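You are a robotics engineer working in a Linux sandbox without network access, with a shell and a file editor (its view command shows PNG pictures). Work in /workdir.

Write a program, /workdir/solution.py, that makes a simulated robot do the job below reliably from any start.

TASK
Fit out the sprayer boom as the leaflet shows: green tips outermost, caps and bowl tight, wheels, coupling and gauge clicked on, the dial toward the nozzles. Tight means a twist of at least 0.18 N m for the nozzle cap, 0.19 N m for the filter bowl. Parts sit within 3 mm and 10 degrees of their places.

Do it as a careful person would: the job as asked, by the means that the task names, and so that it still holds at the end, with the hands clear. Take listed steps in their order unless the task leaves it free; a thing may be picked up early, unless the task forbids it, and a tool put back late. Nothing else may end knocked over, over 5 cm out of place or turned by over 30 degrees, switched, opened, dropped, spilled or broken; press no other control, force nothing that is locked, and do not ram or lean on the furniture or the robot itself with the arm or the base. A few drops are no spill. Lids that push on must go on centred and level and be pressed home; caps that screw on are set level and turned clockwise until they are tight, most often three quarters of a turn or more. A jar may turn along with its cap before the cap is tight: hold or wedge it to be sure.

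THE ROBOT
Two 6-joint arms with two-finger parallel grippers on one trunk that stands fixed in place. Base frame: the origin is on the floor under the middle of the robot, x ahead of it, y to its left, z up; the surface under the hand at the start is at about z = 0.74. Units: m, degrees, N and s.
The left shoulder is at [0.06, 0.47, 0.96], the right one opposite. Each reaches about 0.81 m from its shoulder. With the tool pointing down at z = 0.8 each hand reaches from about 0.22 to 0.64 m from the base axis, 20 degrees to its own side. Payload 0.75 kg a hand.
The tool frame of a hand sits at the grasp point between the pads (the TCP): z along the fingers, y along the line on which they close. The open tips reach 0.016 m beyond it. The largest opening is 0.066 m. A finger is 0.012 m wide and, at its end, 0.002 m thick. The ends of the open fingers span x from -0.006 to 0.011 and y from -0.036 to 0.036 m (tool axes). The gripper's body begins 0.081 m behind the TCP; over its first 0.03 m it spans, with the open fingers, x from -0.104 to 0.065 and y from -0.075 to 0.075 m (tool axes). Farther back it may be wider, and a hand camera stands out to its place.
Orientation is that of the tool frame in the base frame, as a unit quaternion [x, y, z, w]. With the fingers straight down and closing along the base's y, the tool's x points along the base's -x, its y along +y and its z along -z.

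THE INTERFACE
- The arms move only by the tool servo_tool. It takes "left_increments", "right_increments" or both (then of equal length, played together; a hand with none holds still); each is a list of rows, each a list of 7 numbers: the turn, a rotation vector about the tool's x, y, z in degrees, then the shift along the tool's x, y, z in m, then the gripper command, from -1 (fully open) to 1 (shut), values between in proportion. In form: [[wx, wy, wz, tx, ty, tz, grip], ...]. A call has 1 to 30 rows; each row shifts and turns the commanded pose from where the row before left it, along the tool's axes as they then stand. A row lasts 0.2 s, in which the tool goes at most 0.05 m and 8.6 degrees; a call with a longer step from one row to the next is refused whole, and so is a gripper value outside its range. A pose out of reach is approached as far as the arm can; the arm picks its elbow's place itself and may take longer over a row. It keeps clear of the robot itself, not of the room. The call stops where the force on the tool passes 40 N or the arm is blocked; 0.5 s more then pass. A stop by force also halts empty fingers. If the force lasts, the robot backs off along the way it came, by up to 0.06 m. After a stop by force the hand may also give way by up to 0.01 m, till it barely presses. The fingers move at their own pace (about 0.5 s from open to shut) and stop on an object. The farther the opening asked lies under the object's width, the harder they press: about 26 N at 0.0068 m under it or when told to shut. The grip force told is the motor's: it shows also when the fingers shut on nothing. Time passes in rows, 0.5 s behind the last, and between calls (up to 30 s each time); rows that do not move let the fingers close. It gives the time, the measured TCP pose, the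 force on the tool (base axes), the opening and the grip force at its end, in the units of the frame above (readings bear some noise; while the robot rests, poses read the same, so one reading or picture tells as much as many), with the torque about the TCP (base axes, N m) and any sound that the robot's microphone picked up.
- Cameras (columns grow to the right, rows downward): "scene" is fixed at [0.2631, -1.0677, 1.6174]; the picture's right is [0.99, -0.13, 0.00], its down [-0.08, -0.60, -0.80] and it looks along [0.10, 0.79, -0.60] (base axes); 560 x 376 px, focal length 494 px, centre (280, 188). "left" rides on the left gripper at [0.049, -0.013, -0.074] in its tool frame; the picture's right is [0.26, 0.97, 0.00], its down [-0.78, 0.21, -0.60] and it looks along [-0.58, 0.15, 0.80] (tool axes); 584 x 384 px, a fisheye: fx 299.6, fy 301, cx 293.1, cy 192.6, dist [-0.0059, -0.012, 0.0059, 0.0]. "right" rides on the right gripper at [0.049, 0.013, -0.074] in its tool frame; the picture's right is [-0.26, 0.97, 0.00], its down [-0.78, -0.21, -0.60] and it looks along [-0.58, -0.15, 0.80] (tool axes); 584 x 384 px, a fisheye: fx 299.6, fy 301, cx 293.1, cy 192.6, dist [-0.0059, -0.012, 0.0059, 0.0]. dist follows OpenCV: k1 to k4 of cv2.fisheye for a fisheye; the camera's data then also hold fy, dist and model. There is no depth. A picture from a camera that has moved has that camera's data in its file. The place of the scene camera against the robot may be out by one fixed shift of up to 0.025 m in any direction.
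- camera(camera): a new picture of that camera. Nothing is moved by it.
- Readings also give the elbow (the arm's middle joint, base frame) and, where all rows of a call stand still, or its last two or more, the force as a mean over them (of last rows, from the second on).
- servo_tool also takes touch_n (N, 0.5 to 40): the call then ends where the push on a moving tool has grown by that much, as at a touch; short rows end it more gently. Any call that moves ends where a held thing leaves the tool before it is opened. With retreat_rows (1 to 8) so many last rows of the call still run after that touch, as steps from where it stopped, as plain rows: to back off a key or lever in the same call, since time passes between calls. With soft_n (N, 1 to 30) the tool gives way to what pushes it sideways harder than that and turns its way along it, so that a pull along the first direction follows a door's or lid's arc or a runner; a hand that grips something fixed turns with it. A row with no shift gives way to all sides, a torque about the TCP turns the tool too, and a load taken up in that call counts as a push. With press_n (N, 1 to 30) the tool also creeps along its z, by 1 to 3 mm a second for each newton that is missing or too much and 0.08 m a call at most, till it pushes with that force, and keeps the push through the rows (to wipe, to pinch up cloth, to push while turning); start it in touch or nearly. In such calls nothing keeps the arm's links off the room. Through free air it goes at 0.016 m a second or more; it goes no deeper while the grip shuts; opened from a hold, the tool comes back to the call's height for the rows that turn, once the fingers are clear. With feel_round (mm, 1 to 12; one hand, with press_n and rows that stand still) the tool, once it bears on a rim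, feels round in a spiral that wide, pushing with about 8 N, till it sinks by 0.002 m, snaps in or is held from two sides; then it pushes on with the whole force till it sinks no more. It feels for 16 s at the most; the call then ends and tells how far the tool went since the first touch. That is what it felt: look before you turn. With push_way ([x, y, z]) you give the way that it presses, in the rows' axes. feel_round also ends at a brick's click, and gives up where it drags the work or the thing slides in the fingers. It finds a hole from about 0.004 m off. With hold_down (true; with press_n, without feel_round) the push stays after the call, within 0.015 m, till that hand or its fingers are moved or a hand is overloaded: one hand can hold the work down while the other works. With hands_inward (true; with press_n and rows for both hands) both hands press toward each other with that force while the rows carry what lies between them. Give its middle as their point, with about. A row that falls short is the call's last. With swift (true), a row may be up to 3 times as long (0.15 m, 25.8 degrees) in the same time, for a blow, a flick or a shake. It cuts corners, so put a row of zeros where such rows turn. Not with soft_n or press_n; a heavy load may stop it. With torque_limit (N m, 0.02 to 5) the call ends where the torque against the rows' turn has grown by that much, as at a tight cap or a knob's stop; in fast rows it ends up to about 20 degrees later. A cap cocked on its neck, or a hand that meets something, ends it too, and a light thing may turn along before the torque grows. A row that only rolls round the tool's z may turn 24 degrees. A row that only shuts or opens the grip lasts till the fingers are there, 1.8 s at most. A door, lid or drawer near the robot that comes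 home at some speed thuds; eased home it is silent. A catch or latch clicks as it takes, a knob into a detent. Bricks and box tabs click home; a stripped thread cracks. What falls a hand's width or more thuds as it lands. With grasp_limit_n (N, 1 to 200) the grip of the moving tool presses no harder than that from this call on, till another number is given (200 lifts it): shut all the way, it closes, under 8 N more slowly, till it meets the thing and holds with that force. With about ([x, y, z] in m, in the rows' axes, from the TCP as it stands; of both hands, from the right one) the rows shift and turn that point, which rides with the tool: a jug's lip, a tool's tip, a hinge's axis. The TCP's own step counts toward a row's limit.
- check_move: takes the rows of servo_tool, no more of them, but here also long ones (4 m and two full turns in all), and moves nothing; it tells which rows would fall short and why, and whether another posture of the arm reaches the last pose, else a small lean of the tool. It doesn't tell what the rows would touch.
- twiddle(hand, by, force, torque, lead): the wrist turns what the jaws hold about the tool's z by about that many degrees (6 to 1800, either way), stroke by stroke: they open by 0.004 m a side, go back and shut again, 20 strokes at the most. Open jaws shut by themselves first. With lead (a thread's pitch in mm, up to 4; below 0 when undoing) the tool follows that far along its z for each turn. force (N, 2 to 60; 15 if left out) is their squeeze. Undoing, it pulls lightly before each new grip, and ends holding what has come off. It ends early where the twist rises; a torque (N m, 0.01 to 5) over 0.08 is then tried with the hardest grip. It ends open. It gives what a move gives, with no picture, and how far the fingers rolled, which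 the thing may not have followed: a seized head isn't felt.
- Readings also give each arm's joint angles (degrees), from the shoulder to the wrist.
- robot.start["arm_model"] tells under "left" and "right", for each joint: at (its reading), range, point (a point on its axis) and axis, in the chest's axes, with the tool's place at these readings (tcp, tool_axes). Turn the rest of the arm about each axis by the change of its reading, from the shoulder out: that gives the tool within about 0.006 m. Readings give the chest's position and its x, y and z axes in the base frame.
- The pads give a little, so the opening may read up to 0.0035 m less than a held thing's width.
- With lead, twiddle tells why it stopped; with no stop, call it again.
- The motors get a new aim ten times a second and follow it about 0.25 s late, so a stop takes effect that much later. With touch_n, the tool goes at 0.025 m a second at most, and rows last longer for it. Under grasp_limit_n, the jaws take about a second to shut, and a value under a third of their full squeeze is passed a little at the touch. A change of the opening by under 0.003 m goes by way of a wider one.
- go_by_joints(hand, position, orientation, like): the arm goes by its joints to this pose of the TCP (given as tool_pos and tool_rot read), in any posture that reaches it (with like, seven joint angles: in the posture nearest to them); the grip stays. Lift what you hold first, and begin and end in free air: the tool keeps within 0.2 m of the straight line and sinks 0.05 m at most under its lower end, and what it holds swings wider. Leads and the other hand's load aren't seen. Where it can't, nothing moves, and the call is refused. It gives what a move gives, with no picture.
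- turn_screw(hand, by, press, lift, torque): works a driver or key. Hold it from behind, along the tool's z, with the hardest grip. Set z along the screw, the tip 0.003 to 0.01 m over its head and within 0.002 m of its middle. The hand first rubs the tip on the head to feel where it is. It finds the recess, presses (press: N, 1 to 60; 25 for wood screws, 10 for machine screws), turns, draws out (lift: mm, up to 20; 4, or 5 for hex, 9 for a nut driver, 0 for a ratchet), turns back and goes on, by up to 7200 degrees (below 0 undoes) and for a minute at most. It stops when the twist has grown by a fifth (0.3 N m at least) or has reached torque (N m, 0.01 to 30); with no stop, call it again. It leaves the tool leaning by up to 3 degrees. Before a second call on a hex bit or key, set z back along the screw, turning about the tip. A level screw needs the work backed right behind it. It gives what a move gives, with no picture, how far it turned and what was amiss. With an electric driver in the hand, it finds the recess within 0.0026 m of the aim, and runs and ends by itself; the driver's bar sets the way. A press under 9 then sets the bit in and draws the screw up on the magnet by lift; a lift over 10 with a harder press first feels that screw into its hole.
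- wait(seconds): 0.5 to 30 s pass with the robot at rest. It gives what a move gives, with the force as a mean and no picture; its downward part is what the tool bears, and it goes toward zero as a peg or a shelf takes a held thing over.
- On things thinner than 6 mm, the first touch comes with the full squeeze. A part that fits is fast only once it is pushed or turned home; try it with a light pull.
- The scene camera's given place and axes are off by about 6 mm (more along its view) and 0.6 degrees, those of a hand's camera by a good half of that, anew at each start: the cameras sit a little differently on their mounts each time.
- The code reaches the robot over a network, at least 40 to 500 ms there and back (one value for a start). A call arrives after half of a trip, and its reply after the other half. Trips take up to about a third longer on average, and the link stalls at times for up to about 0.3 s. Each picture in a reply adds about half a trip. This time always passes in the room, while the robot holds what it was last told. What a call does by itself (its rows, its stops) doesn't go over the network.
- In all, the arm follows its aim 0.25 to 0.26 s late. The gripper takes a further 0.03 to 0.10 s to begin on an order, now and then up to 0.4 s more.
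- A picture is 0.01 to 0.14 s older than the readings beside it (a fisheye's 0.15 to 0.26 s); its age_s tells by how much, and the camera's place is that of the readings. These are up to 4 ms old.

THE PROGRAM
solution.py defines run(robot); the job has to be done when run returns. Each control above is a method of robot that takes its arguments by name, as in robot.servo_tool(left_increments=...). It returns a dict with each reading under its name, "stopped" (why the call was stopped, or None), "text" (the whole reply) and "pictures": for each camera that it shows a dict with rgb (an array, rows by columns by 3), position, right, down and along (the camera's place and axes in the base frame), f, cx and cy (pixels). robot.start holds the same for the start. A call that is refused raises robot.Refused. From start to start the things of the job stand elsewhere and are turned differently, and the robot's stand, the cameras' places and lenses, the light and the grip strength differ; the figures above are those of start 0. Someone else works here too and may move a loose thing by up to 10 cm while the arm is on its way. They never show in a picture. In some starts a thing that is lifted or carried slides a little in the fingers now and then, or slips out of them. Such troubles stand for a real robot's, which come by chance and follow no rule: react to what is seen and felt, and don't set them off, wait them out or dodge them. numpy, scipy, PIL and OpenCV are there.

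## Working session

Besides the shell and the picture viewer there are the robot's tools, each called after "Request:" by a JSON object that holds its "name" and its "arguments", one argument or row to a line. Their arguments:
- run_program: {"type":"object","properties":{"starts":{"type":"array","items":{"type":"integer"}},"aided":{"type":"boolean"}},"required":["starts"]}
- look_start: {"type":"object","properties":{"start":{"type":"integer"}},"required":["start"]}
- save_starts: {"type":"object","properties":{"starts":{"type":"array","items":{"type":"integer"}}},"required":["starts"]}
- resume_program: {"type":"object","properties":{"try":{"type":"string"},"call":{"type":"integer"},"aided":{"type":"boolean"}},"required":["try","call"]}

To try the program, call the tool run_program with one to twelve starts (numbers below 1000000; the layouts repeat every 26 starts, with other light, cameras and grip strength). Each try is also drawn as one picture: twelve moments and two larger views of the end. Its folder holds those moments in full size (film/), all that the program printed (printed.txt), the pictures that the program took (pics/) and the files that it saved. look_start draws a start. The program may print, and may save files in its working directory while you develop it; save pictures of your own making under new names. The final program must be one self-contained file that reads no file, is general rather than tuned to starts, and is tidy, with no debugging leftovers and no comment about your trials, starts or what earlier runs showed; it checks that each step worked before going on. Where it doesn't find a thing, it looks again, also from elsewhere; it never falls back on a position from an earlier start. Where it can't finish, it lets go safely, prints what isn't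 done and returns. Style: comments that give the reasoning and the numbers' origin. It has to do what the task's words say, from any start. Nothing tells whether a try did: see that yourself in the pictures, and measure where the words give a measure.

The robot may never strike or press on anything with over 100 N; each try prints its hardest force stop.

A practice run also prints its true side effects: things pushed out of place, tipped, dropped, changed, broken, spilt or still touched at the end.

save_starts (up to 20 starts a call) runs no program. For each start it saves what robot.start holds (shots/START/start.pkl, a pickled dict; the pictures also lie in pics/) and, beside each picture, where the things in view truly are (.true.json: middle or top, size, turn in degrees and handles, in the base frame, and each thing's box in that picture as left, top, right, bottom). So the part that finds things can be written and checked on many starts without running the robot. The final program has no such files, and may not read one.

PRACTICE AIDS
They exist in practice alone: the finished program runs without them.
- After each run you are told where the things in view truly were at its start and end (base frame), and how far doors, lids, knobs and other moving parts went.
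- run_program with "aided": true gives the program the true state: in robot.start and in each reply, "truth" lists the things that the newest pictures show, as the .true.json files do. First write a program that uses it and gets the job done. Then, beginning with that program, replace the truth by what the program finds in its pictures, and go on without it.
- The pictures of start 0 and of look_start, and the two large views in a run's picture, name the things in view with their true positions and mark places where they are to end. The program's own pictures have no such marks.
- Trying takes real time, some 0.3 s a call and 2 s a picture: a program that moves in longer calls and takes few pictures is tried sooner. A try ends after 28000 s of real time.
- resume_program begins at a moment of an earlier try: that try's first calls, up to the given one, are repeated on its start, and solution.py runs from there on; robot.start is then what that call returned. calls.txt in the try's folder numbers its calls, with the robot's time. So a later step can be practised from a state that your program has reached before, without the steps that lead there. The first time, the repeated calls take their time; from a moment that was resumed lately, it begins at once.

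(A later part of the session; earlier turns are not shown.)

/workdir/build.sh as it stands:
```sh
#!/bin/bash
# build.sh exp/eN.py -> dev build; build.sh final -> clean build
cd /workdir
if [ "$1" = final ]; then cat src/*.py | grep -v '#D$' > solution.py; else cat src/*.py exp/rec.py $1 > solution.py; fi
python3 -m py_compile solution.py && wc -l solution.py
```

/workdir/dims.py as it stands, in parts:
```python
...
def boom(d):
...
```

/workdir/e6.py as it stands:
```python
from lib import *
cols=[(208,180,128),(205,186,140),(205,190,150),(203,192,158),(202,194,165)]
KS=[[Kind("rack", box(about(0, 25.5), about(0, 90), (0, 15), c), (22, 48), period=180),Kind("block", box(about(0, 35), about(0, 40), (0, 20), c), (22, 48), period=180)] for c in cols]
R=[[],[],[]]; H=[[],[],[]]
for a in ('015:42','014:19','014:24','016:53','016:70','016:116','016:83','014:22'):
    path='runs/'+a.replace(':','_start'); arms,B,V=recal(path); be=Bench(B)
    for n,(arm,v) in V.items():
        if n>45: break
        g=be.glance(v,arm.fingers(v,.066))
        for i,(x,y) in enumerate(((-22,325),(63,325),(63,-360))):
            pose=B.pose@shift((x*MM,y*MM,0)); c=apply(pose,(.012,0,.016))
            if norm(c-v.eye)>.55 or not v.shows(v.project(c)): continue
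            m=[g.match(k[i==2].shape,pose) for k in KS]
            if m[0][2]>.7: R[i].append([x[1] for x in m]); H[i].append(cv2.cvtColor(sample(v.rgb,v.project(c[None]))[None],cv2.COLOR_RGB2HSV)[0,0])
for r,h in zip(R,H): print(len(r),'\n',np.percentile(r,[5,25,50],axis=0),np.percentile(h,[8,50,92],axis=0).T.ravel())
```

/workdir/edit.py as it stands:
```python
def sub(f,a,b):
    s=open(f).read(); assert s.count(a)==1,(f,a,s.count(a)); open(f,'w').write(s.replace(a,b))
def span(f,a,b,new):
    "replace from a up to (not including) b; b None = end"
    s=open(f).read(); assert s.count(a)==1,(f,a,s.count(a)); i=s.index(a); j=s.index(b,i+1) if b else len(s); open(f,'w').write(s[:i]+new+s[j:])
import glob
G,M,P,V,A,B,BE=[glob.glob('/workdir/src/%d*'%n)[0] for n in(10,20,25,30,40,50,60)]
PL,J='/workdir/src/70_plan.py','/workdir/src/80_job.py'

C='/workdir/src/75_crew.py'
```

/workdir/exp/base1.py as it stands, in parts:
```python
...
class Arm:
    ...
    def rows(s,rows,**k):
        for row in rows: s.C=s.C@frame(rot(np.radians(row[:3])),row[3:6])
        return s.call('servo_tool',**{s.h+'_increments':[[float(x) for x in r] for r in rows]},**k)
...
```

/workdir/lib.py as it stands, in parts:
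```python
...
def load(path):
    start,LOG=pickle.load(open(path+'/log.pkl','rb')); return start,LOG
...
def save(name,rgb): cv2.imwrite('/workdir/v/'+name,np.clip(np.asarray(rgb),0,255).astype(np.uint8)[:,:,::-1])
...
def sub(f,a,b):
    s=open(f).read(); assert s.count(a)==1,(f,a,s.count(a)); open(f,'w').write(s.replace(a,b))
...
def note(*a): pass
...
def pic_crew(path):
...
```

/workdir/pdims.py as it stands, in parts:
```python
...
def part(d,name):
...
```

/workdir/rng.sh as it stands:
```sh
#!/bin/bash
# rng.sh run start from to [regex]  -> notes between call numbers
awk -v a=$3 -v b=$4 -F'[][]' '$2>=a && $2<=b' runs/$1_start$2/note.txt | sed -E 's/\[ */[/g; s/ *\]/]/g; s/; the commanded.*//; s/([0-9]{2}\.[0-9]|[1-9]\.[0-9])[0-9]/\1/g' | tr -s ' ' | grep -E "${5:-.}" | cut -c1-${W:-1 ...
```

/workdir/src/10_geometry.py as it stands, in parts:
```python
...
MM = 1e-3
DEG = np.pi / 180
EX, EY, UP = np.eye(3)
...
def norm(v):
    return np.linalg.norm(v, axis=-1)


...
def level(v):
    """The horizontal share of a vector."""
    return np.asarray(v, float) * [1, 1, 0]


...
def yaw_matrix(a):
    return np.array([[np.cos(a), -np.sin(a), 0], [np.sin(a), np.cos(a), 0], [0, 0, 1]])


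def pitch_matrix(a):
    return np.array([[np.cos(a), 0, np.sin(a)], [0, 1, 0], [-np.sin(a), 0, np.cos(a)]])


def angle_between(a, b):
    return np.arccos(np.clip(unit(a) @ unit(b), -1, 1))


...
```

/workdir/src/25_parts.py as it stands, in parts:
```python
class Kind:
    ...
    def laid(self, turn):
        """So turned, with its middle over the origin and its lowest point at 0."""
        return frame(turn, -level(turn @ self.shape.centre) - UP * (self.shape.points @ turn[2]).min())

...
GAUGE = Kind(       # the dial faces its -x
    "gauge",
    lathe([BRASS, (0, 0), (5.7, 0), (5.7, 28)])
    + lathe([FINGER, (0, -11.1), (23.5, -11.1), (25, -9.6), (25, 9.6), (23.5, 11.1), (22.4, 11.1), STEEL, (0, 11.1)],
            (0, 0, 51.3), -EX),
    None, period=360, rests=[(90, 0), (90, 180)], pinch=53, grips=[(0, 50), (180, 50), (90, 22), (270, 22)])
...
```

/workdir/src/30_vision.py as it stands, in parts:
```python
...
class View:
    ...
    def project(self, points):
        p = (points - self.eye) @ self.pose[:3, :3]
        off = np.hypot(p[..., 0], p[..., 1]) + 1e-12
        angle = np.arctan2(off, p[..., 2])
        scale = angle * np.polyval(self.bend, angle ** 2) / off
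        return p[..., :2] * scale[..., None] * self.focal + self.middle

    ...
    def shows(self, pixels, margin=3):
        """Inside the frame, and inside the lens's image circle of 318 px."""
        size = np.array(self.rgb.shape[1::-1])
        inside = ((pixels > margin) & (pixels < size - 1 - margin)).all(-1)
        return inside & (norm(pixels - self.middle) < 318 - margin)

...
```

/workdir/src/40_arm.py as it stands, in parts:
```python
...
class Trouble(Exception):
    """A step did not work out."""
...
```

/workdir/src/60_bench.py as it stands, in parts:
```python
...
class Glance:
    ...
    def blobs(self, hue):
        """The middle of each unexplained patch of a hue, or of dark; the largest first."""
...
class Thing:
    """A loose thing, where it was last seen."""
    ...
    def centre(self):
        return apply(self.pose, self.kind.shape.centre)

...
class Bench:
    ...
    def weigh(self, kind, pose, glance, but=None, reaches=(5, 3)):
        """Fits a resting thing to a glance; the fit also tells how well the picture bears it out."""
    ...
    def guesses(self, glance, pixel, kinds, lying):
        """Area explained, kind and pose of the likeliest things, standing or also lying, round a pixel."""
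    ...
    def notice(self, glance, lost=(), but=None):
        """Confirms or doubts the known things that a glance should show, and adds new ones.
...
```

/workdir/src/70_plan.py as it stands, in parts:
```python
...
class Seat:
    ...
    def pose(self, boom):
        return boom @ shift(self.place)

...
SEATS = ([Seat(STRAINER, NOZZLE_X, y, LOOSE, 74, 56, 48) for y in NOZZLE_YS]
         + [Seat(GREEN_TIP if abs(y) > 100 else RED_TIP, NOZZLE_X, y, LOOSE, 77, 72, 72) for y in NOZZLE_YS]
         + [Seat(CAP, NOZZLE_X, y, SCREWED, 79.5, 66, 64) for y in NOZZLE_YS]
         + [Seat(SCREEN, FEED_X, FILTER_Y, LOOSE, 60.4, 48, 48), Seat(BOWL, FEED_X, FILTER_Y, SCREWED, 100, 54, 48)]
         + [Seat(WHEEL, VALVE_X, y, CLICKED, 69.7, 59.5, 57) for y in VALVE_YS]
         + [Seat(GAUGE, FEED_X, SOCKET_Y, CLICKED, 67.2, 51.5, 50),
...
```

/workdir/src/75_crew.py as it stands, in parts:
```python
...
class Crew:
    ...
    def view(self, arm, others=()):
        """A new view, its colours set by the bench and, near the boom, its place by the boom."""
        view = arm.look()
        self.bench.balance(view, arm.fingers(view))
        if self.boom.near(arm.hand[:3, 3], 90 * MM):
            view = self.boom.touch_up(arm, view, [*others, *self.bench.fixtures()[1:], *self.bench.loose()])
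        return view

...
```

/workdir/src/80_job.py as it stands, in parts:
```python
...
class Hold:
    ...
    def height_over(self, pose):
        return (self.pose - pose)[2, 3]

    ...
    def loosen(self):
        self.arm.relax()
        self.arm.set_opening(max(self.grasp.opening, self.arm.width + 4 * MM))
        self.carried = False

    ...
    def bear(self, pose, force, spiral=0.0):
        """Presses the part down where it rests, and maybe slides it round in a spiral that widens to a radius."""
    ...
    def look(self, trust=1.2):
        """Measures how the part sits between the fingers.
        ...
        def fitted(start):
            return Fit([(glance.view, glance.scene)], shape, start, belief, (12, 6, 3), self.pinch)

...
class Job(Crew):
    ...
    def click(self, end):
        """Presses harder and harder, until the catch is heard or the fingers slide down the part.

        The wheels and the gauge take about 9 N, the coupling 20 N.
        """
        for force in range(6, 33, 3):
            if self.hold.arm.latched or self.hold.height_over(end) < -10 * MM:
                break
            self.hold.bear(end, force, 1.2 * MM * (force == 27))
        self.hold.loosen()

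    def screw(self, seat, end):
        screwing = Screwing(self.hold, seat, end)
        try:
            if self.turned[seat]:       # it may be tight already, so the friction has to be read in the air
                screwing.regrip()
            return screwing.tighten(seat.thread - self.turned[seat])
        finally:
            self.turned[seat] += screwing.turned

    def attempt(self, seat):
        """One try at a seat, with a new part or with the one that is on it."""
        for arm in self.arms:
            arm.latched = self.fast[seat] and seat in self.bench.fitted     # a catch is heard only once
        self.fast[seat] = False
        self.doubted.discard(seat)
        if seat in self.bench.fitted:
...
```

```bash
cd /workdir && cat src/60_bench.py | grep -v '#D$'
```

```text
# ---------------------------------------------------------------- finding the loose things

def looks(rgb):
    """Colours as points whose distance tells how unlike they look; 1 and more is wholly unlike.

    A strong colour keeps its hue through shade and gloss, a grey has only its brightness.
    """
    rgb = np.minimum(rgb, 255)
    chroma = tone(rgb)[..., 1:]
    strength = norm(chroma)[..., None]
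    bright = 1.3 * (rgb.mean(-1, keepdims=True) / TABLE[0] - 1)
    return np.concatenate([bright / (1 + 4 * strength ** 2), chroma / np.hypot(strength, 0.7)], -1)


def unlike(a, b):
    return np.minimum(norm(a - b), 1)


class Glance:
    """A view, set against what it should show: the bare bench and a scene of known things."""

    DISC = np.array([p for p in grid(*[np.linspace(-1, 1, 21)] * 2) if norm(p) < 1])

    def __init__(self, view, scene):
        self.view, self.scene = view, scene
        self.depth, self.colour = view.render(scene)
        self.looks = looks(view.rgb)
        self.strange = unlike(self.looks, looks(self.colour))
        self.covered = np.zeros(self.depth.shape, np.uint8)

    def cover(self, shape, pose):
        """Marks what a known thing explains."""
        if self.view.shows(self.view.project(apply(pose, shape.centre)), -150):
            cv2.fillConvexPoly(self.covered, cv2.convexHull(np.int32(self.view.project(apply(pose, shape.points)))), 1)

    def blobs(self, hue):
        """The middle of each unexplained patch of a hue, or of dark; the largest first."""
        tint, saturation, value = cv2.split(cv2.cvtColor(self.view.rgb, cv2.COLOR_RGB2HSV))
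        if hue is None:
            mask, explained = (value < 0.58 * TABLE[0]) & (saturation < 0.4), np.isfinite(self.depth)
        else:
            mask = ((tint - hue[0]) % 360 < hue[1] - hue[0]) & (saturation > 0.22) & (value > 40)
            explained = abs(self.colour[..., 0] - self.colour[..., 2]) > 20
        explained = cv2.dilate(self.covered | explained, np.ones((11, 11)))
        mask = cv2.morphologyEx(np.uint8(mask & (explained == 0)), cv2.MORPH_OPEN, np.ones((3, 3)))
        _, _, stats, middles = cv2.connectedComponentsWithStats(mask)
        areas = stats[:, cv2.CC_STAT_AREA]
        return [middles[i] for i in np.argsort(-areas) if i > 0 and areas[i] > 20]

    def match(self, shape, pose, wander=0):
        """How well a thing would explain the picture, if shifted over the bench by up to some steps.

        Gives the area explained, that as a share of what it could explain, the share of it in sight, and the pose.
        """
        view, centre = self.view, apply(pose, shape.centre)
        middle, size = view.project(centre), 1.1 * view.focal[0] * shape.radius / norm(centre - view.eye)
        pixels = middle + size * self.DISC
        depth, colour = view.expect(pixels, [(shape, pose)])
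        inside = np.isfinite(depth)
        steps = 0.12 * size * grid(*[np.arange(-wander, wander + 1)] * 2)
        pixels, own = pixels[inside] + steps[:, None], looks(colour[inside])
        in_sight = (sample(np.minimum(self.depth, 9), pixels) > depth[inside]) & view.shows(pixels)
        gain = ((sample(self.strange, pixels) - unlike(sample(self.looks, pixels), own)) * in_sight).sum(1)
        best = gain.argmax()
        moved = shift(view.on_level(middle + steps[best], centre[2]) - centre) @ pose
        return (gain[best] * (0.11 * shape.radius) ** 2, gain[best] / (unlike(own, 0) @ in_sight[best] + 1),
                in_sight[best].sum() / max(1, inside.sum()), moved)


class Thing:
    """A loose thing, where it was last seen."""

    def __init__(self, kind, pose):
        self.kind, self.pose = kind, pose
        self.eyes, self.credit, self.merit, self.doubt = [], 0, 0, np.inf

    @property
    def centre(self):
        return apply(self.pose, self.kind.shape.centre)

    @property
    def solid(self):
        return self.kind.shape, self.pose

    @property
    def standing(self):
        return self.pose[2, 2] > 0.97

    @property
    def sure(self):
        """Seen at the same place from two directions, as no chance likeness would be."""
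        ways = unit(np.reshape(self.eyes, (-1, 3)) - self.centre)
        return self.credit > 1 and (ways @ ways.T).min() < np.cos(10 * DEG)

    def contains(self, point):
        point, corners = apply(inv(self.pose), point), self.kind.shape.points
        return ((point > corners.min(0) - 2 * MM) & (point < corners.max(0) + 2 * MM)).all(-1).any()

    def clashes(self, other):
        """Whether the two would fill the same room. Parts may stand in the racks' holes."""
        if self.kind.grips or other.kind.grips:
            return self.contains(other.centre) or other.contains(self.centre)
        return self.contains(0.8 * apply(other.pose, other.kind.shape.points) + 0.2 * other.centre)

    def seen(self, view, fit):
        self.eyes.append(view.eye)
        self.credit, self.merit = min(self.credit + 1, 4), max(self.merit, fit.merit)
        # A part is best placed by a near view; a rack, of which that shows only a piece, by the fullest.
        doubt = norm(view.eye - self.centre) / (fit.in_sight * fit.share) ** 2 if self.kind.grips else -fit.merit
        if doubt < self.doubt:
            self.pose, self.doubt = fit.pose, doubt


class Bench:
    """What lies about on the bench."""

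    KINDS = RACK, BLOCK, STRAINER, GREEN_TIP, RED_TIP, CAP, SCREEN, BOWL, WHEEL, GAUGE, COUPLING
    XS, YS = (-0.23, 0.32), (-0.6, 0.6)     # its top round the boom, as far back as a hand gets
    SIGHT = 0.55                            # beyond this a tip is under 11 px across
    GROUNDS = 0, 10 * MM, RACK.height, BLOCK.height     # the bench, the boom's plate, the racks
    NEARBY = np.array([EX, -EX, EY, -EY]) * 2 * MM

    def __init__(self, boom):
        self.boom, self.things, self.fitted = boom, [], {}     # fitted: the part on each seat
        self.leaflet, self.leaflet_edges = [], 0
        self.letdowns = []      # hand poses at which a grasp came to nothing
        self.bumps = []         # places that looked bare, but where something was in the way

    def holds(self, points):
        x, y, _ = apply(inv(self.boom.pose), points).T
        return (x > self.XS[0]) & (x < self.XS[1]) & (y > self.YS[0]) & (y < self.YS[1])

    def ground(self, point):
        """The height of what a thing at this point stands on."""
        for thing in self.things:
            if not thing.kind.grips and thing.contains([*point[:2], TABLE_Z]):
                return TABLE_Z + thing.kind.height
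        return TABLE_Z + 10 * MM * self.boom.near(point, 0)

    def fixtures(self):
        return [(BOOM, self.boom.pose), *self.leaflet, *(thing.solid for thing in self.fitted.values())]

    def loose(self, but=None):
        return [thing.solid for thing in self.things if thing is not but]

    def missing(self, kind):
        """Whether fewer parts of a kind are known than the boom takes."""
        known = [thing.kind for thing in (*self.things, *self.fitted.values())]
        return known.count(kind) < [seat.kind for seat in SEATS].count(kind)

    def find_leaflet(self, view, fingers):
        others, (x, y) = [fingers, *self.fixtures()], self.boom.pose[:2, 3]
        pose = likeliest(LEAFLET, view, others, x + np.arange(0.12, 0.33, 0.01), y + np.arange(-0.3, 0.3, 0.015),
                         np.arange(-20, 21, 5) * DEG)
        belief = spread(0.5 * DEG, 0.5 * DEG, 4 * DEG, 12 * MM, 12 * MM, 2 * MM)
        fit = Fit([(view, others)], LEAFLET, pose, belief, (12, 6, 3))
        if fit.share > 0.5 and fit.count > max(35, self.leaflet_edges):
            self.leaflet, self.leaflet_edges = [(LEAFLET, fit.pose)], fit.count

    def balance(self, view, fingers):
        """Scales the view's colours so that the bench is TABLE."""
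        pixels = grid(np.arange(6, 584, 12.0), np.arange(6, 384, 12.0))
        pixels = pixels[view.shows(pixels) & self.holds(view.on_level(pixels, TABLE_Z))]
        bare = np.isinf(view.expect(pixels, [fingers, *self.fixtures(), *self.loose()])[0])
        if bare.sum() > 10:
            view.rgb = view.rgb * np.float32(TABLE / np.median(sample(view.rgb, pixels[bare]), 0))

    def glance(self, view, fingers):
        self.balance(view, fingers)
        return Glance(view, [fingers, *self.fixtures()])

    def weigh(self, kind, pose, glance, but=None, reaches=(5, 3)):
        """Fits a resting thing to a glance; the fit also tells how well the picture bears it out."""
        tilt = 0.5 * DEG if abs(pose[2, 2]) > 0.99 else 2 * DEG
        belief = spread(tilt, tilt, 20 * DEG, 10 * MM, 10 * MM, 1.2 * MM)
        reaches = reaches if kind.grips else (20, 10, *reaches)     # a large thing's first guess is cruder
        fit = Fit([(glance.view, glance.scene + self.loose(but))], kind.shape, pose, belief, reaches)
        fit.area, fit.likeness, fit.in_sight, _ = glance.match(kind.shape, fit.pose)
        # A part that is there gives about 0.6 of its edges and 0.5 of its colours, a plain rack 0.75 of its edges.
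        fit.good = (fit.share > (0.35 if kind.grips else 0.55) and fit.share + fit.likeness > 0.75
                    and fit.in_sight > 0.4 and self.boom.leaves_room(kind.shape, fit.pose))
        fit.kind, fit.merit = kind, fit.area * fit.share
        return fit

    def guesses(self, glance, pixel, kinds, lying):
        """Area explained, kind and pose of the likeliest things, standing or also lying, round a pixel."""
        found = []
        for kind in kinds:
            for rest, height in itertools.product(kind.rests if lying else kind.rests[:1], self.GROUNDS):
                ground = TABLE_Z + height
                place = glance.view.on_level(pixel, ground + apply(rest, kind.shape.centre)[2])
                under = [self.ground(place + step) for step in self.NEARBY] if kind.grips else [TABLE_Z]
                if np.isclose(ground, under).any():
                    matches = [glance.match(kind.shape, upright(*place[:2], yaw, ground) @ rest, 4)
                               for yaw in kind.yaws(rest, 22 * DEG)]
                    found += [(area, kind, pose) for area, likeness, _, pose
                              in sorted(matches, key=lambda match: -match[0])[:2] if likeness > 0.15]
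        found.sort(key=lambda guess: -guess[0])
        return [guess for guess in found[:8] if guess[0] > 0.6 * found[0][0]]

    def examine(self, thing, aslant, close):
        """Tells from two glances how a thing rests, and places it by the close one; forgets it if it is gone.

        From one side alone, a lying part can have the outline of a standing one.
        If a part of the same colour is missing, the thing may also turn out to be that.
        """
        pixel, verdicts = aslant.view.project(thing.centre), []
        kinds = [kind for kind in self.KINDS if kind is thing.kind or kind.hue == thing.kind.hue and self.missing(kind)]
        for _, kind, pose in [guess for kind in kinds for guess in self.guesses(aslant, pixel, [kind], True)]:
            first = self.weigh(kind, pose, aslant, thing)
            second = max((self.weigh(kind, start, close, thing, (8, 5, 3)) for start in
                          (first.pose, close.match(kind.shape, first.pose, round(60 * MM / kind.shape.radius))[3])),
                         key=lambda fit: fit.share + fit.likeness)
            if second.good or first.good and second.share > (0.25 if second.likeness > 0.1 else 0.33):
                apart = norm(apply(first.pose, kind.shape.centre) - apply(second.pose, kind.shape.centre))
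                bent = angle_between(first.pose[:3, 2], second.pose[:3, 2])
                likely = (1 + 0.08 * (pose[2, 2] > 0.99) - 0.1 * (kind is not thing.kind)
                          - (apart / (25 * MM)) ** 2 - (bent / (45 * DEG)) ** 2)
                verdicts.append(((first.area + second.area) * (first.share + second.share) ** 0.3 * likely, second))
        if verdicts:
            fit = max(verdicts, key=lambda verdict: verdict[0])[1]
            if fit.kind is not thing.kind:
                self.things.remove(thing)
                thing = Thing(fit.kind, fit.pose)
                self.things.append(thing)
            spin = rotvec(inv(thing.pose) @ fit.pose)[2]    # of the turns that look alike, keep the nearest
            fit.pose, thing.doubt = fit.pose @ frame(yaw_matrix(wrap(spin, thing.kind.period or 1e-6) - spin)), np.inf
            thing.seen(close.view, fit)
        else:
            self.things.remove(thing)

    def seated(self, seat, glances):
        """The pose at which some glances show a part on its seat, or None.

        A seat centres its part, so it takes two glances, and a clearly better fit, to show that one sits askew.
        """
        shape, home = seat.kind.shape, seat.pose(self.boom.pose)
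        poses = [raised(home, height) @ frame(yaw_matrix(yaw))
                 for height in np.arange(0, seat.depth + 3 * MM, 3 * MM) for yaw in seat.kind.yaws(home, 15 * DEG)]
        poses.sort(key=lambda pose: -sum(glance.match(shape, pose)[0] for glance in glances))
        best = 0, None
        for pose, (play, credit) in itertools.product(poses[:4], ((0.5 * MM, 1.1), (3 * MM, 1))[:len(glances)]):
            fit = Fit([(glance.view, glance.scene + self.loose()) for glance in glances], shape, pose,
                      spread(*[play / (25 * MM)] * 2, 9 * DEG, play, play, 4 * MM), (10, 5, 3))
            area, likeness = np.mean([glance.match(shape, fit.pose)[:2] for glance in glances], 0)
            if fit.share > 0.27 and fit.share + likeness > 0.6 and credit * area * fit.share > best[0]:
                best = credit * area * fit.share, fit.pose
        return best[1]

    def notice(self, glance, lost=(), but=None):
        """Confirms or doubts the known things that a glance should show, and adds new ones.

        If some kinds are lost, it looks only for those, and also for ones that have fallen over.
        """
        view = glance.view
        for thing in self.things:
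            pixel, distance, fit = view.project(thing.centre), norm(thing.centre - view.eye), None
            if thing is not but and distance < self.SIGHT and view.shows(pixel):
                _, likeness, in_sight, pose = glance.match(*thing.solid, 3)
                fit = self.weigh(thing.kind, pose, glance, thing) if likeness > 0.15 else None
                if fit and fit.good:
                    thing.seen(view, fit)
                elif (likeness < 0.15 and glance.match(*thing.solid)[2] > 0.8
                      and view.expect(pixel[None], self.loose(thing))[0][0] > distance):
                    thing.credit -= 1
            doubtful = fit and not fit.good and not thing.sure      # such a part leaves its patch open to new guesses
            if not (doubtful if thing.kind.grips else lost):
                glance.cover(*thing.solid)
        things = sorted((thing for thing in self.things if thing.credit > 0), key=lambda thing: thing is not but)
        self.things = [thing for i, thing in enumerate(things)      # two guesses may have closed in on one thing
                       if all(norm(other.centre - thing.centre) > 6 * MM for other in things[:i])]
        kinds = lost or self.KINDS
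        for hue in dict.fromkeys(kind.hue for kind in kinds):
            for pixel in glance.blobs(hue):
                place = view.on_level(pixel, TABLE_Z + 30 * MM)
                column, row = pixel.round().astype(int)
                if (self.holds(place) and not glance.covered[row, column]
                        and norm(place - view.eye) < min(self.SIGHT, glance.depth[row, column] + 15 * MM)):
                    guesses = self.guesses(glance, pixel, [kind for kind in kinds if kind.hue == hue], bool(lost))
                    fits = [fit for _, kind, pose in guesses for fit in [self.weigh(kind, pose, glance)] if fit.good]
                    if fits:
                        self._add(max(fits, key=lambda fit: fit.merit), glance)

    def _add(self, fit, glance):
        """Two things cannot share a place: the one that explains more of a picture stays.

        What is sure gives way only to a part of another kind.
        """
        new = Thing(fit.kind, fit.pose)
        new.seen(glance.view, fit)
        rivals = [old for old in self.things if old.clashes(new)]
        stays = any(old.merit >= new.merit or old.sure and (old.kind is new.kind or not new.kind.grips)
                    for old in rivals)
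        if self.holds(new.centre) and not stays:
            self.things = [old for old in self.things if old not in rivals] + [new]
            glance.cover(*new.solid)
```

```bash
cd /workdir && sed -n 1,85p src/25_parts.py | cut -c1-150; grep -n "def rescue" -A42 src/70_plan.py | cut -d- -f2- | cut -c1-150
```

```text
class Kind:
    """A sort of loose thing. Its frame is under its middle as it stands, z up its axis.

    hue: the range of hues (degrees) that gives it away, or None for a dark thing.
    period: the turn about z after which it looks the same again, 0 if it is round.
    rests: (tilt, spin) in degrees of the other ways in which it can lie.
    pinch: the height at which it is gripped. grips: (spin, width) of each way to grip it.
    """

    def __init__(self, name, pieces, hue, period=0, rests=(), pinch=0, grips=()):
        self.name, self.hue, self.period, self.pinch = name, hue, period * DEG, pinch * MM
        self.shape = Shape(pieces, max(1.5 * MM, Shape(pieces, 2 * MM).radius / 18))
        self.height = self.shape.points[:, 2].max()
        self.grips = [(spin * DEG, width * MM) for spin, width in grips]
        self.round = len(grips) > 20
        self.rests = [self.laid(pitch_matrix(tilt * DEG) @ yaw_matrix(spin * DEG)) for tilt, spin in [(0, 0), *rests]]

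    def laid(self, turn):
        """So turned, with its middle over the origin and its lowest point at 0."""
        return frame(turn, -level(turn @ self.shape.centre) - UP * (self.shape.points @ turn[2]).min())

    def yaws(self, rest, step):
        period = self.period if abs(rest[2, 2]) > 0.99 else 2 * np.pi
        return np.linspace(0, period, max(1, round(period / step)), endpoint=False)


def all_round(width):
    return [(spin, width) for spin in range(0, 360, 12)]


def tip_kind(name, colour, hue):
    profile = [colour, (0, 0), (3.8, 0), (3.8, 5), (10, 5), (10, 7.6), (5.9, 7.6), (5.9, 20.5), (4.3, 22.2),
               (1.1, 22.2), BLACK, (0, 22.2)]
    return Kind(name, lathe(profile), hue, rests=[(107, 0), (37, 0), (180, 0)], pinch=16.5, grips=all_round(11.8))


GREEN_TIP, RED_TIP = tip_kind("green tip", GREEN, (75, 160)), tip_kind("red tip", RED, (-15, 13))
STRAINER = Kind(
    "strainer",
    lathe([BLUE, (0, 0), (7, 0), (7, 3), (6.7, 3), MESH, (6.7, 19.5), BLUE, (6.9, 19.5), (6.9, 26.3), (10.5, 26.3),
           (10.5, 28), (9.9, 28.6), (4.9, 28.6), (35, 65, 120), (4.9, 20), (0, 20)]),
    (195, 235), rests=[(83, 0), (180, 0)], pinch=27.4, grips=all_round(21))
CAP = Kind(
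    "cap",
    lathe([(90, 65, 15), (0, 16), (12, 16), (12, 0), YELLOW, (15.5, 0), (15.5, 17.7), (228, 210, 105),
           (14.5, 18.7), (6.5, 18.7), (6.5, 18), (65, 45, 15), (0, 18)])
    + box((15, 20.7), (-1.9, 1.9), (1.8, 17.3), YELLOW) + box((-20.7, -15), (-1.9, 1.9), (1.8, 17.3), YELLOW),
    (39, 68), period=180, rests=[(180, 0), (90, 45), (90, -45)], pinch=11,
    grips=[(side + spin, 31) for side in (0, 180) for spin in range(-42, 43, 14)])     # clear of the wings
SCREEN = Kind(
    "filter screen",
    lathe([BLACK, (0, 0), (10.9, 0), WHITE, (12.5, 0), (12.5, 4), (14.5, 4), (14.5, 6), (13.5, 6), MESH, (13.5, 48),
           RIM, (14.5, 48), (14.5, 52), (10.9, 52), FINGER, (0, 52)]),
    None, rests=[(90, 0)], pinch=44, grips=all_round(27))
BOWL = Kind(
    "filter bowl",
    lathe([BLACK, (0, 20), (18, 20), (18, 0), SMOKE, (22.3, 0), (22.3, 12), (21.6, 12.5), (21.6, 57), (18, 61),
           (0, 61)]),
    None, rests=[(90, 0), (180, 0)], pinch=47, grips=all_round(43))
WHEEL = Kind(
    "valve wheel",
    lathe([(70, 10, 8), (0, 0), (4, 0), RED, (7.9, 0), (7.9, 12.2)])
    + [piece for lobe in (0, 60, 120) for piece in hull(
        np.array([(i * x, j * y, z) for i in (1, -1) for j in (1, -1) for z in (12.2, 21.4)
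                  for x, y in ((16.7, 1.4), (11.85, 6.85))]) @ yaw_matrix(lobe * DEG), RED)],
    (-15, 13), period=60, rests=[(180, 0), (59, 30), (90, 30)], pinch=16.8, grips=all_round(32))
GAUGE = Kind(       # the dial faces its -x
    "gauge",
    lathe([BRASS, (0, 0), (5.7, 0), (5.7, 28)])
    + lathe([FINGER, (0, -11.1), (23.5, -11.1), (25, -9.6), (25, 9.6), (23.5, 11.1), (22.4, 11.1), STEEL, (0, 11.1)],
            (0, 0, 51.3), -EX),
    None, period=360, rests=[(90, 0), (90, 180)], pinch=53, grips=[(0, 50), (180, 50), (90, 22), (270, 22)])
COUPLING = Kind(
    "coupling",
    lathe([BLACK, (0, 0), (7.3, 0), ORANGE, (13.3, 0), (13.3, 20), (10.7, 20), GREY, (10.7, 26), (7.3, 26), (7.3, 36),
           (5.2, 46), (0, 46)]),
    (12, 31), rests=[(90, 0), (106, 0)], pinch=15, grips=all_round(26.6))
RACK = Kind("rack", box(about(0, 25.5), about(0, 90), (0, 15), WOOD), (22, 64), period=180)
BLOCK = Kind("block", box(about(0, 35), about(0, 40), (0, 20), WOOD), (22, 64), period=180)
279:    def rescue(self):
        """The safest move that just gets the part out: the best few pinches of a grid, refined in a finer relief."""
        steps = np.array([7 * DEG, 7 * DEG, 10 * DEG, 0.2 * self.kind.height, 2.5 * MM, 2.5 * MM])
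        turns = [(way, rot([*way[:2], 0]) @ facing(way[2]))
                 for way in grid(range(-9, 10), range(-9, 10), range(36)) * steps[:3] if norm(way[:2]) < 65 * DEG]
        spots = grid((1.5, 2.5, 3.5, 4.5), (-1, 0, 1), (0.6, 1.6)) * steps[3:]
        ways = [(arm, np.r_[way, spot]) for way, turn in turns if self.skew(turn) < 2
                for arm in self.arms if arm.strain(frame(turn, self.thing.centre)) < np.inf for spot in spots]
        fine = FineRelief(self.bench.fixtures() + self.bench.loose(self.thing), self.thing.centre), FINE_FINGER_SKIN
        for model, count in ((self.relief, FINGER_SKIN), 1500), (fine, 12):
            ways = sorted(ways, key=lambda entry: self.pinch(entry[0], *model, entry[1]).cost)[:count]
        moves, chance = [NO_MOVE], np.random.default_rng(0)
        for arm, way in ways:
            moves.append(self.pinch(arm, *fine, way))
            for _ in range(250):
                other = way + steps * chance.normal(0, 0.3, 6)
                other[3:] = np.clip(other[3:], spots.min(0), spots.max(0))
                move = self.pinch(arm, *fine, other)
                if move.cost < moves[-1].cost:
                    way, moves[-1] = other, move
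        return cheapest(moves)

    def best(self):
        """The next move; it is self.direct if it ends at the seat."""
        move, stations = self.direct, []
        lying = [rest for rest in self.kind.rests[1:] if rest[2, 2] > -0.9 and not self.thing.standing]
        for good_enough, rests in ((self.RELAY + 1, self.kind.rests[:1]), (6, lying)):
            if move.cost > good_enough and rests:
                stations += self.stations(rests)
                move = cheapest([move, self.relay(stations)])
        afterward = 5 if self.thing.standing else 10    # about what is still to do after a rescue
        if move.cost > afterward + 2:
            rescue = self.rescue()
            move = cheapest([move, rescue._replace(cost=rescue.cost + afterward)])
        return move


# ---------------------------------------------------------------- the leaflet's steps

LOOSE, SCREWED, CLICKED = "loose", "screwed", "clicked"


class Seat:
```

```bash
cd /workdir && cat > ed19.py <<'EOF'
from edit import *
span(J,'''        """Presses harder and harder, until''','    def screw(self',
'''        """Presses harder and harder, until the catch is heard or the fingers slide down the part.

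        The wheels and the gauge take about 9 N, the coupling 20 N. A part that stays silent may rest beside its seat.
        """
        hold = self.hold
        for force in range(6, 33, 3):
            if hold.arm.latched or hold.height_over(end) < -10 * MM:
                break
            if force == 27:
                self.check_on_seat(end)
            hold.bear(end, force, 1.2 * MM * (force == 27))
        if not hold.arm.latched:
            self.check_on_seat(end)
        hold.loosen()

    def check_on_seat(self, end):
        """Keeps hold of a part that has gone beside its seat, as it would fall between the pipes."""
        with contextlib.suppress(Trouble):
            self.hold.look(trust=1.03)
        note('    off seat', (self.hold.pose - end)[:3, 3] / MM)  #D
        if norm(level((self.hold.pose - end)[:3, 3])) > 8 * MM:
            self.hold.carried = True
            raise Trouble(f"the {self.hold.kind.name} has gone beside its seat")

''')
EOF
python3 ed19.py && ls runs/025_start172 runs/025_start172/pics | head -20; ls runs/025_start172/pics | wc -l; grep -n "def pic_crew" -A28 lib.py | cut -c1-200; tail -2 runs/025_start172/note.txt; sed -n '1044,1047p' runs/025_start172/calls.txt | cut -c1-150
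```

```text
runs/025_start172:
cal2.pkl
calls.txt
film
film.png
log.pkl
note.txt
pics
printed.txt
solution.py

runs/025_start172/pics:
000_left.json
000_left.png
000_right.json
000_right.png
000_scene.json
000_scene.png
004_left.json
004_left.png
490
107:def pic_crew(path):
108-    rb=PicRobot(path); crew=Job(rb); rb.arms=crew.arms; crew.travel=lambda *a,**k:None
109-    if not os.path.exists(path+'/cal2.pkl'):
110-        crew.calibrate(); pickle.dump((rb.i,crew.boom.pose,[(a.error,a.mount) for a in crew.arms],[p for _,p in crew.bench.leaflet]),open(path+'/cal2.pkl','wb'))
111-    n,crew.boom.pose,c,l=pickle.load(open(path+'/cal2.pkl','rb')); crew.bench.leaflet=[(LEAFLET,p) for p in l]; rb.i=0; glances=[]
112-    for a,(e,m) in zip(crew.arms,c): a.error,a.mount=e,m
113-    for _ in range(n):
114-        arm=crew.arms['right' in rb.fs[rb.i]]; v=arm.look(); glances.append(crew.bench.glance(v,arm.fingers(v)))
115-    def nxt():
116-        arm=crew.arms['right' in rb.fs[rb.i]]; arm.touch_up=np.eye(4); return crew.glance(arm)
117-    return rb,crew,glances,nxt
118-def all_runs(layouts=range(26)):
119-    return [p for p in sorted(glob.glob('runs/0*_start*')) if int(p[5:8])>=13 and int(p.split('start')[1])%26 in layouts and os.path.isdir(p+'/pics') and len(os.listdir(p+'/pics'))>40
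120-            and (os.path.exists(p+'/log.pkl') or os.path.exists('shots/%s/start.pkl'%p.split('start')[1]))]
[1146]   REVIEW coupling at 165 mm along the boom 1 (array([ 0.26, -0.22,  0.46]), 1) home True fast False True TRUE none
[1147] real 3323 cpu 514
1044 2418.4 s servo_tool
1045 2419.7 s servo_tool
1046 2421.2 s servo_tool
1047 2422.3 s servo_tool
```

```bash
cd /workdir && cat > exp/e9.py <<'EOF'
import glob, os
from PIL import Image
FOLDER, UPTO = '/workdir/runs/025_start172', 1045
class Replay:
    def __init__(s,robot):
        s._r=robot; s.Refused=robot.Refused
        s.start,log=pickle.load(open(FOLDER+'/log.pkl','rb')); s.log=[e for e in log if e[0]!='x']; s.i=0
        s.files=[f for f in sorted(glob.glob(FOLDER+'/pics/*.png'),key=lambda f:int(os.path.basename(f).split('_')[0])) if not os.path.basename(f).startswith('000_')]
    def __getattr__(s,n):
        def f(**k):
            if s.i>=UPTO: return getattr(s._r,n)(**k)
            name,args,reply=s.log[s.i]; s.i+=1
            assert name==n,(s.i,name,n)
            if str(args)!=str(k) and s.i%50==0: print('differs',s.i)
            reply=dict(reply); reply['pictures']={c:dict(p,rgb=np.array(Image.open(s.files.pop(0)).convert('RGB'))) for c,p in reply['pictures'].items()}
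            if s.i==UPTO: GAUGE.rests+=[GAUGE.laid(pitch_matrix(67*DEG)@yaw_matrix(sp*DEG)) for sp in (90,-90)]
            return reply
        return f
recorded=run
def run(robot): recorded(Replay(robot))
EOF
./build.sh exp/e9.py; python3 - <<'EOF'
import pickle,glob
s,log=pickle.load(open('/workdir/runs/025_start172/log.pkl','rb'))
log=[e for e in log if e[0]!='x']; print(len(log),sum(len(e[2]['pictures']) for e in log),len(glob.glob('/workdir/runs/025_start172/pics/*.png')))
print([i+1 for i,e in enumerate(log) if e[2]['pictures']][:8], sorted(glob.glob('/workdir/runs/025_start172/pics/0[01]*.png'))[3:8])
EOF
```

```text
2418 solution.py
1147 242 245
[3, 5, 7, 9, 11, 13, 15, 17] ['/workdir/runs/025_start172/pics/004_left.png', '/workdir/runs/025_start172/pics/006_left.png', '/workdir/runs/025_start172/pics/009_left.png', '/workdir/runs/025_start172/pics/012_left.png', '/workdir/runs/025_start172/pics/015_left.png']
```

```bash
cd /workdir && wc -l runs/025_start172/calls.txt; grep -n camera runs/025_start172/calls.txt | awk -F: '$1>1030 && $1<1066'; ls runs/025_start172/pics/*.png | sed 's/.*\///' | sort -n | tail -2
```

```text
1147 runs/025_start172/calls.txt
1033:1033 2383.1 s camera
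1037:1037 2398.5 s camera
1061:1061 2447.9 s camera
1063:1063 2452.5 s camera
1065:1065 2460.1 s camera
1192_left.png
1211_left.png
```

Request:
{"name": "resume_program", "arguments": {
  "try": "025_start172",
  "call": 1045,
  "aided": true
}}

```text
start 172: the program ran to its end; ended at 2705 s after 108 calls; force stops 0; side effects: none; picture: runs/026_start172/film.png
truly, at the start (base frame, m): nozzle strainer middle [0.661, 0.155, 0.754], turned 93.0 degrees; green spray tip middle [0.6, 0.148, 0.751], turned -61.0 degrees; nozzle strainer middle [0.32, 0.135, 0.754], turned -90.0 degrees; red spray tip middle [0.472, -0.005, 0.761], turned -25.0 degrees; nozzle strainer middle [0.339, 0.215, 0.754], turned 178.0 degrees; red spray tip middle [0.538, 0.423, 0.751], turned 93.0 degrees; nozzle strainer middle [0.56, 0.08, 0.754], turned 21.0 degrees; green spray tip middle [0.39, 0.224, 0.751], turned -22.0 degrees; filter screen middle [0.337, -0.446, 0.766], turned 164.0 degrees; nozzle cap middle [0.489, 0.384, 0.749], turned -63.0 degrees; nozzle cap middle [0.371, 0.306, 0.749], turned -159.0 degrees; nozzle cap middle [0.319, 0.054, 0.749], turned -180.0 degrees; nozzle cap middle [0.339, -0.157, 0.749], turned 66.0 degrees; filter bowl middle [0.444, -0.387, 0.77], turned -1.0 degrees; valve wheel middle [0.607, -0.056, 0.75], turned 109.0 degrees; valve wheel middle [0.616, -0.183, 0.75], turned -84.0 degrees
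truly, at the end (base frame, m): green spray tip middle [0.435, -0.23, 0.823], turned -79.0 degrees; red spray tip middle [0.435, -0.03, 0.823], turned -66.0 degrees; red spray tip middle [0.436, -0.13, 0.823], turned 89.0 degrees; green spray tip middle [0.435, 0.071, 0.823], turned 178.0 degrees; nozzle cap middle [0.435, -0.23, 0.813], turned 105.0 degrees; nozzle cap middle [0.435, -0.13, 0.813], turned 66.0 degrees; nozzle cap middle [0.435, 0.07, 0.813], turned -93.0 degrees; nozzle cap middle [0.435, -0.03, 0.813], turned 164.0 degrees; filter bowl middle [0.519, -0.038, 0.819], turned -24.0 degrees; valve wheel middle [0.478, -0.18, 0.809], turned 60.0 degrees; valve wheel middle [0.478, 0.02, 0.809], turned -97.0 degrees; pressure gauge middle [0.519, -0.112, 0.829], turned -90.0 degrees; hose coupling middle [0.519, 0.085, 0.815], turned 97.0 degrees; gauge block middle [0.535, -0.442, 0.75], turned -89.0 degrees; tip block middle [0.45, 0.245, 0.747], turned -90.0 degrees
Setback: the filter bowl is not where it was thought to be.
Setback: the right arm was stopped on its way.
Setback: no gauge is to be seen.
Setback: the gauge has gone beside its seat.
The boom is fitted out.
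```

```bash
cd /workdir && W=210 ./rng.sh 026 172 1046 1110 '^.[0-9]*. *(bear|stir|off|held|slid|TROU|pick|REV|SEAT|push|!)'
```

```text
[1046] bear 6 foot [-3.3 2.3 -0.62] goal 0.2 F [2.4, 1.5, 0.3] w 47.6
[1047] bear 9 foot [-2.0 2.2 -1.0] goal -0.62 F [-2.4, -2.6, 12.9] w 47.6
[1048] bear 12 foot [-1.7 2.3 -1.2] goal -1.0 F [-1.4, -1.5, 14.7] w 47.6
[1049] bear 15 foot [-1.5 2.3 -1.2] goal -1.2 F [-0.1, -1.5, 16.8] w 47.6
[1050] bear 18 foot [-1.0 2.5 -1.8] goal -1.2 F [2.6, 2.5, 19.3] w 47.6
[1051] bear 21 foot [-0.92 2.2 -2.2] goal -1.8 F [3.2, 0.5, 20.3] w 47.6
[1052] bear 24 foot [-1.0 1.9 -2.6] goal -2.2 F [3.7, 1.4, 23.1] w 47.6
[1053] slid? 0.61 0.62 1.0
[1053] held 0.61 w 47.6 pinch [0.41 -0.25 -5.5] dfoot [-7.4 0.08 -14.9] drot [0.08 -19.2 -0.14] TRUE none
[1053] off seat [-16.6 2.6 2.7]
[1053] TROUBLE the gauge has gone beside its seat
[1056] slid? 0.51 0.51 1.0
[1056] held 0.51 w 47.6 pinch [0.71 -0.28 -6.0] dfoot [-0.1 0.08 -1.5] drot [-0.07 -1.2 -0.1] TRUE none
[1058] push foot [0.42 0.31 -0.51] goal -1.0 F [-2.3, -3.3, 1.0] w 47.6
[1059] push foot [0.94 1.1 -0.6] goal -3.0 F [-3.1, -3.8, 5.5] w 47.6
[1066] REVIEW gauge at -32 mm along the boom 2 none home False fast False False TRUE none
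[1066] SEAT gauge at -32 mm along the boom 6 t 2490.5
[1066] pick gauge [0.35 -0.09 0.75] right direct 4.1 pitch 48 lean 43 open 58.0
[1070] pick gauge [0.35 -0.1 0.75] right direct 4.0 pitch 48 lean 42 open 58.0
[1081] slid? 0.54 0.54 1.0
[1081] held 0.54 w 48.9 pinch [0.48 -0.14 -4.1] dfoot [1.1 -0.28 -0.94] drot [0.21 0.22 0.14] TRUE none
[1084] slid? 0.66 0.66 1.0
[1084] held 0.66 w 48.9 pinch [0.4 -0.28 -3.8] dfoot [-0.15 -0.16 0.21] drot [0.08 -0.11 -0.04] TRUE none
[1087] push foot [0.88 -0.14 14.8] goal 12.5 F [-3.1, -1.0, 3.7] w 48.9
[1088] push foot [2.4 -0.06 14.8] goal 6.8 F [-2.7, -1.0, 7.1] w 48.9
[1089] stir foot [-5.2 -2.1 5.1] goal 14.8 F [4.3, 3.1, -4.9] w 48.9
[1090] push foot [-1.8 -1.4 0.86] goal -0.5 F [-2.6, -1.7, 3.9] w 48.9
[1091] bear 6 foot [-2.2 -1.5 0.4] goal 0.86 F [5.9, 2.1, -0.6] w 48.9
[1092] ! heard: snap
[1092] bear 9 foot [-1.3 -1.3 -0.58] goal 0.4 F [0.9, 0.0, 8.7] w 48.9
[1100] REVIEW gauge at -32 mm along the boom 1 (array([-0.5 , 0.12, -0.82]), 1) home True fast False True TRUE none
[1100] SEAT coupling at 165 mm along the boom 1 t 2578.2
[1100] pick coupling [0.31 -0.31 0.76] right relay 0 2.1 pitch 0 lean 0 open 34.6
[1109] slid? 0.43 0.43 1.0
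[1109] held 0.43 w 26.2 pinch [-0.08 -0.1 -4.4] dfoot [0.18 0.43 -0.54] drot [-0.81 -0.72 -0.] TRUE none
```

```bash
cd /workdir && export OMP_NUM_THREADS=1 && python3 - <<'EOF'
from edit import *
sub(P,'''    None, period=360, rests=[(90, 0), (90, 180)], pinch=53, grips=[(0, 50), (180, 50), (90, 22), (270, 22)])''',
'''    None, period=360, rests=[(90, 0), (90, 180), (67, 90), (67, -90)], pinch=53,
    grips=[(0, 50), (180, 50), (90, 22), (270, 22)])''')
EOF
./build.sh exp/e6.py; cat > g2.py <<'EOF'
from lib import *
rb,crew,glances,nxt=pic_crew('runs/025_start172')
for s in SEATS[:-2]: crew.bench.fitted[s]=Thing(s.kind,s.pose(crew.boom.pose))
start,log=pickle.load(open('runs/025_start172/log.pkl','rb'))
nums=[i+1 for i,e in enumerate([e for e in log if e[0]!='x']) if e[2]['pictures']]
rb.i=nums.index(1061)
for k in range(14):
    n=nums[rb.i]; g=nxt(); crew.bench.notice(g,[GAUGE])
    print(n,[(t.centre.round(3).tolist(),round(angle_between(t.pose[:3,2],UP)/DEG),round(t.pose[2,0],2),t.credit,bool(t.sure)) for t in crew.bench.things])
EOF
timeout 400 python3 g2.py 2>&1 | tail -16 | cut -c1-220
```

```text
2399 solution.py
1061 []
1063 []
1065 []
1067 []
1069 []
1071 []
1074 []
1077 []
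1079 []
1081 []
1084 []
1087 []
1089 []
1093 []
```

```bash
cd /workdir && export OMP_NUM_THREADS=1 && cat > g3.py <<'EOF'
from lib import *
rb,crew,glances,nxt=pic_crew('runs/025_start172')
for s in SEATS[:-2]: crew.bench.fitted[s]=Thing(s.kind,s.pose(crew.boom.pose))
start,log=pickle.load(open('runs/025_start172/log.pkl','rb'))
nums=[i+1 for i,e in enumerate([e for e in log if e[0]!='x']) if e[2]['pictures']]
rb.i=nums.index(1061); c=np.array([.484,-.106,.771])
for k in range(8):
    n=nums[rb.i]; g=nxt(); px=g.view.project(c)
    if not g.view.shows(px): continue
    bl=g.blobs(None); d=min([norm(b-px) for b in bl] or [999])
    gs=crew.bench.guesses(g,px,[GAUGE],True)
    fs=[crew.bench.weigh(k_,p,g) for _,k_,p in gs[:3]]
    print(n,'blob',round(d),[(round(angle_between(f.pose[:3,2],UP)/DEG),round(f.share,2),round(f.likeness,2),round(f.in_sight,2),bool(f.good)) for f in fs])
EOF
timeout 400 python3 g3.py 2>&1 | tail -16 | sed 's/np.float[0-9]*//g' | cut -c1-220
```

```text
1061 blob 227 [(91, (0.29), (0.2), (0.61), False), (88, (0.29), (0.21), (0.63), False), (70, (0.6), (0.21), (1.0), True)]
1063 blob 999 [(90, (0.17), (0.22), (0.52), False), (68, (0.47), (0.22), (0.98), False)]
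1065 blob 185 []
1067 blob 217 [(90, (0.22), (0.19), (0.5), False), (69, (0.57), (0.19), (0.94), True), (67, (0.34), (0.12), (0.78), False)]
1069 blob 999 [(90, (0.28), (0.2), (0.23), False), (90, (0.31), (0.21), (0.24), False), (67, (0.47), (0.09), (0.41), False)]
1071 blob 296 [(68, (0.6), (0.19), (1.0), True), (90, (0.15), (0.16), (0.62), False)]
1074 blob 251 [(69, (0.59), (0.22), (1.0), True), (69, (0.69), (0.23), (1.0), True)]
1077 blob 247 [(67, (0.35), (0.23), (0.93), False)]
```

```bash
cd /workdir && export OMP_NUM_THREADS=1 && cat > g4.py <<'EOF'
from lib import *
rb,crew,glances,nxt=pic_crew('runs/025_start172')
for s in SEATS[:-2]: crew.bench.fitted[s]=Thing(s.kind,s.pose(crew.boom.pose))
start,log=pickle.load(open('runs/025_start172/log.pkl','rb'))
nums=[i+1 for i,e in enumerate([e for e in log if e[0]!='x']) if e[2]['pictures']]
c=np.array([.484,-.106,.771]); rows=[]
for n in (1061,1067,1074):
    rb.i=nums.index(n); g=nxt(); x,y=g.view.project(c).round().astype(int)
    ims=[np.clip(g.view.rgb,0,255),g.colour,np.repeat(g.strange[...,None]*255,3,-1)]
    rows.append(np.hstack([cv2.resize(np.uint8(np.pad(i,((90,90),(110,110),(0,0)))[y+20:y+160,x:x+220]),None,fx=1.6,fy=1.6) for i in ims]))
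from PIL import Image; Image.fromarray(np.vstack(rows)).save('v/a.png')
EOF
timeout 400 python3 g4.py
```

```text
(no output)
```

View /workdir/v/a.png

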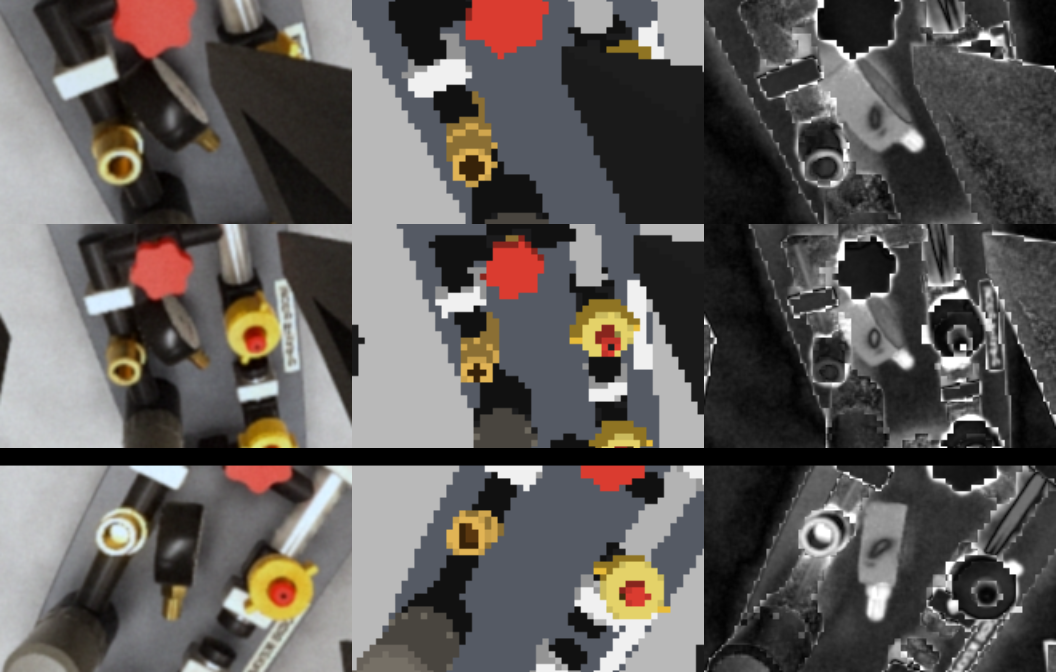

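```bash
cd /workdir && export OMP_NUM_THREADS=1 && grep -n "PLATE\|SLATE" src/*.py | cut -c1-200; grep -n "def render" -A10 src/*.py | cut -c1-170
```

```text
src/20_models.py:7:TABLE, PLATE, WHITE, STEEL = (185, 185, 185), (85, 90, 100), (240, 240, 240), (290, 290, 290)
src/20_models.py:17:PLATE_HALF = (78.5, 194.5)
src/20_models.py:29:    pieces = box(about(0, PLATE_HALF[0]), about(0, PLATE_HALF[1]), (0, 10), PLATE)
src/20_models.py:59:                 + sheet(itertools.product((-194, -56), (23, 79)), -0.1, PLATE)
src/20_models.py:60:                 + sheet(((95, 39), (79, 68), (-43, 53), (-35, 21)), -0.1, PLATE), 6 * MM)
src/50_boom.py:81:        return (abs(apply(inv(self.pose), point)[:2]) < np.multiply(PLATE_HALF, MM) + margin).all()
src/30_vision.py:80:    def render(self, scene, step=4):
src/30_vision.py-81-        """Coarse pictures of the scene's depth and colour."""
src/30_vision.py-82-        rows, columns = (np.arange(step / 2 - 0.5, n, step) for n in self.rgb.shape[:2])
src/30_vision.py-83-        return [cv2.resize(np.float32(values).reshape(len(rows), len(columns), -1), self.rgb.shape[1::-1],
src/30_vision.py-84-                           interpolation=cv2.INTER_NEAREST)
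src/30_vision.py-85-                for values in self.expect(grid(rows, columns)[:, ::-1], scene)]
src/30_vision.py-86-
src/30_vision.py-87-
src/30_vision.py-88-class Edges:
src/30_vision.py-89-    """A shape's visible edges in one view, each with the steps of colour found across it."""
src/30_vision.py-90-
```

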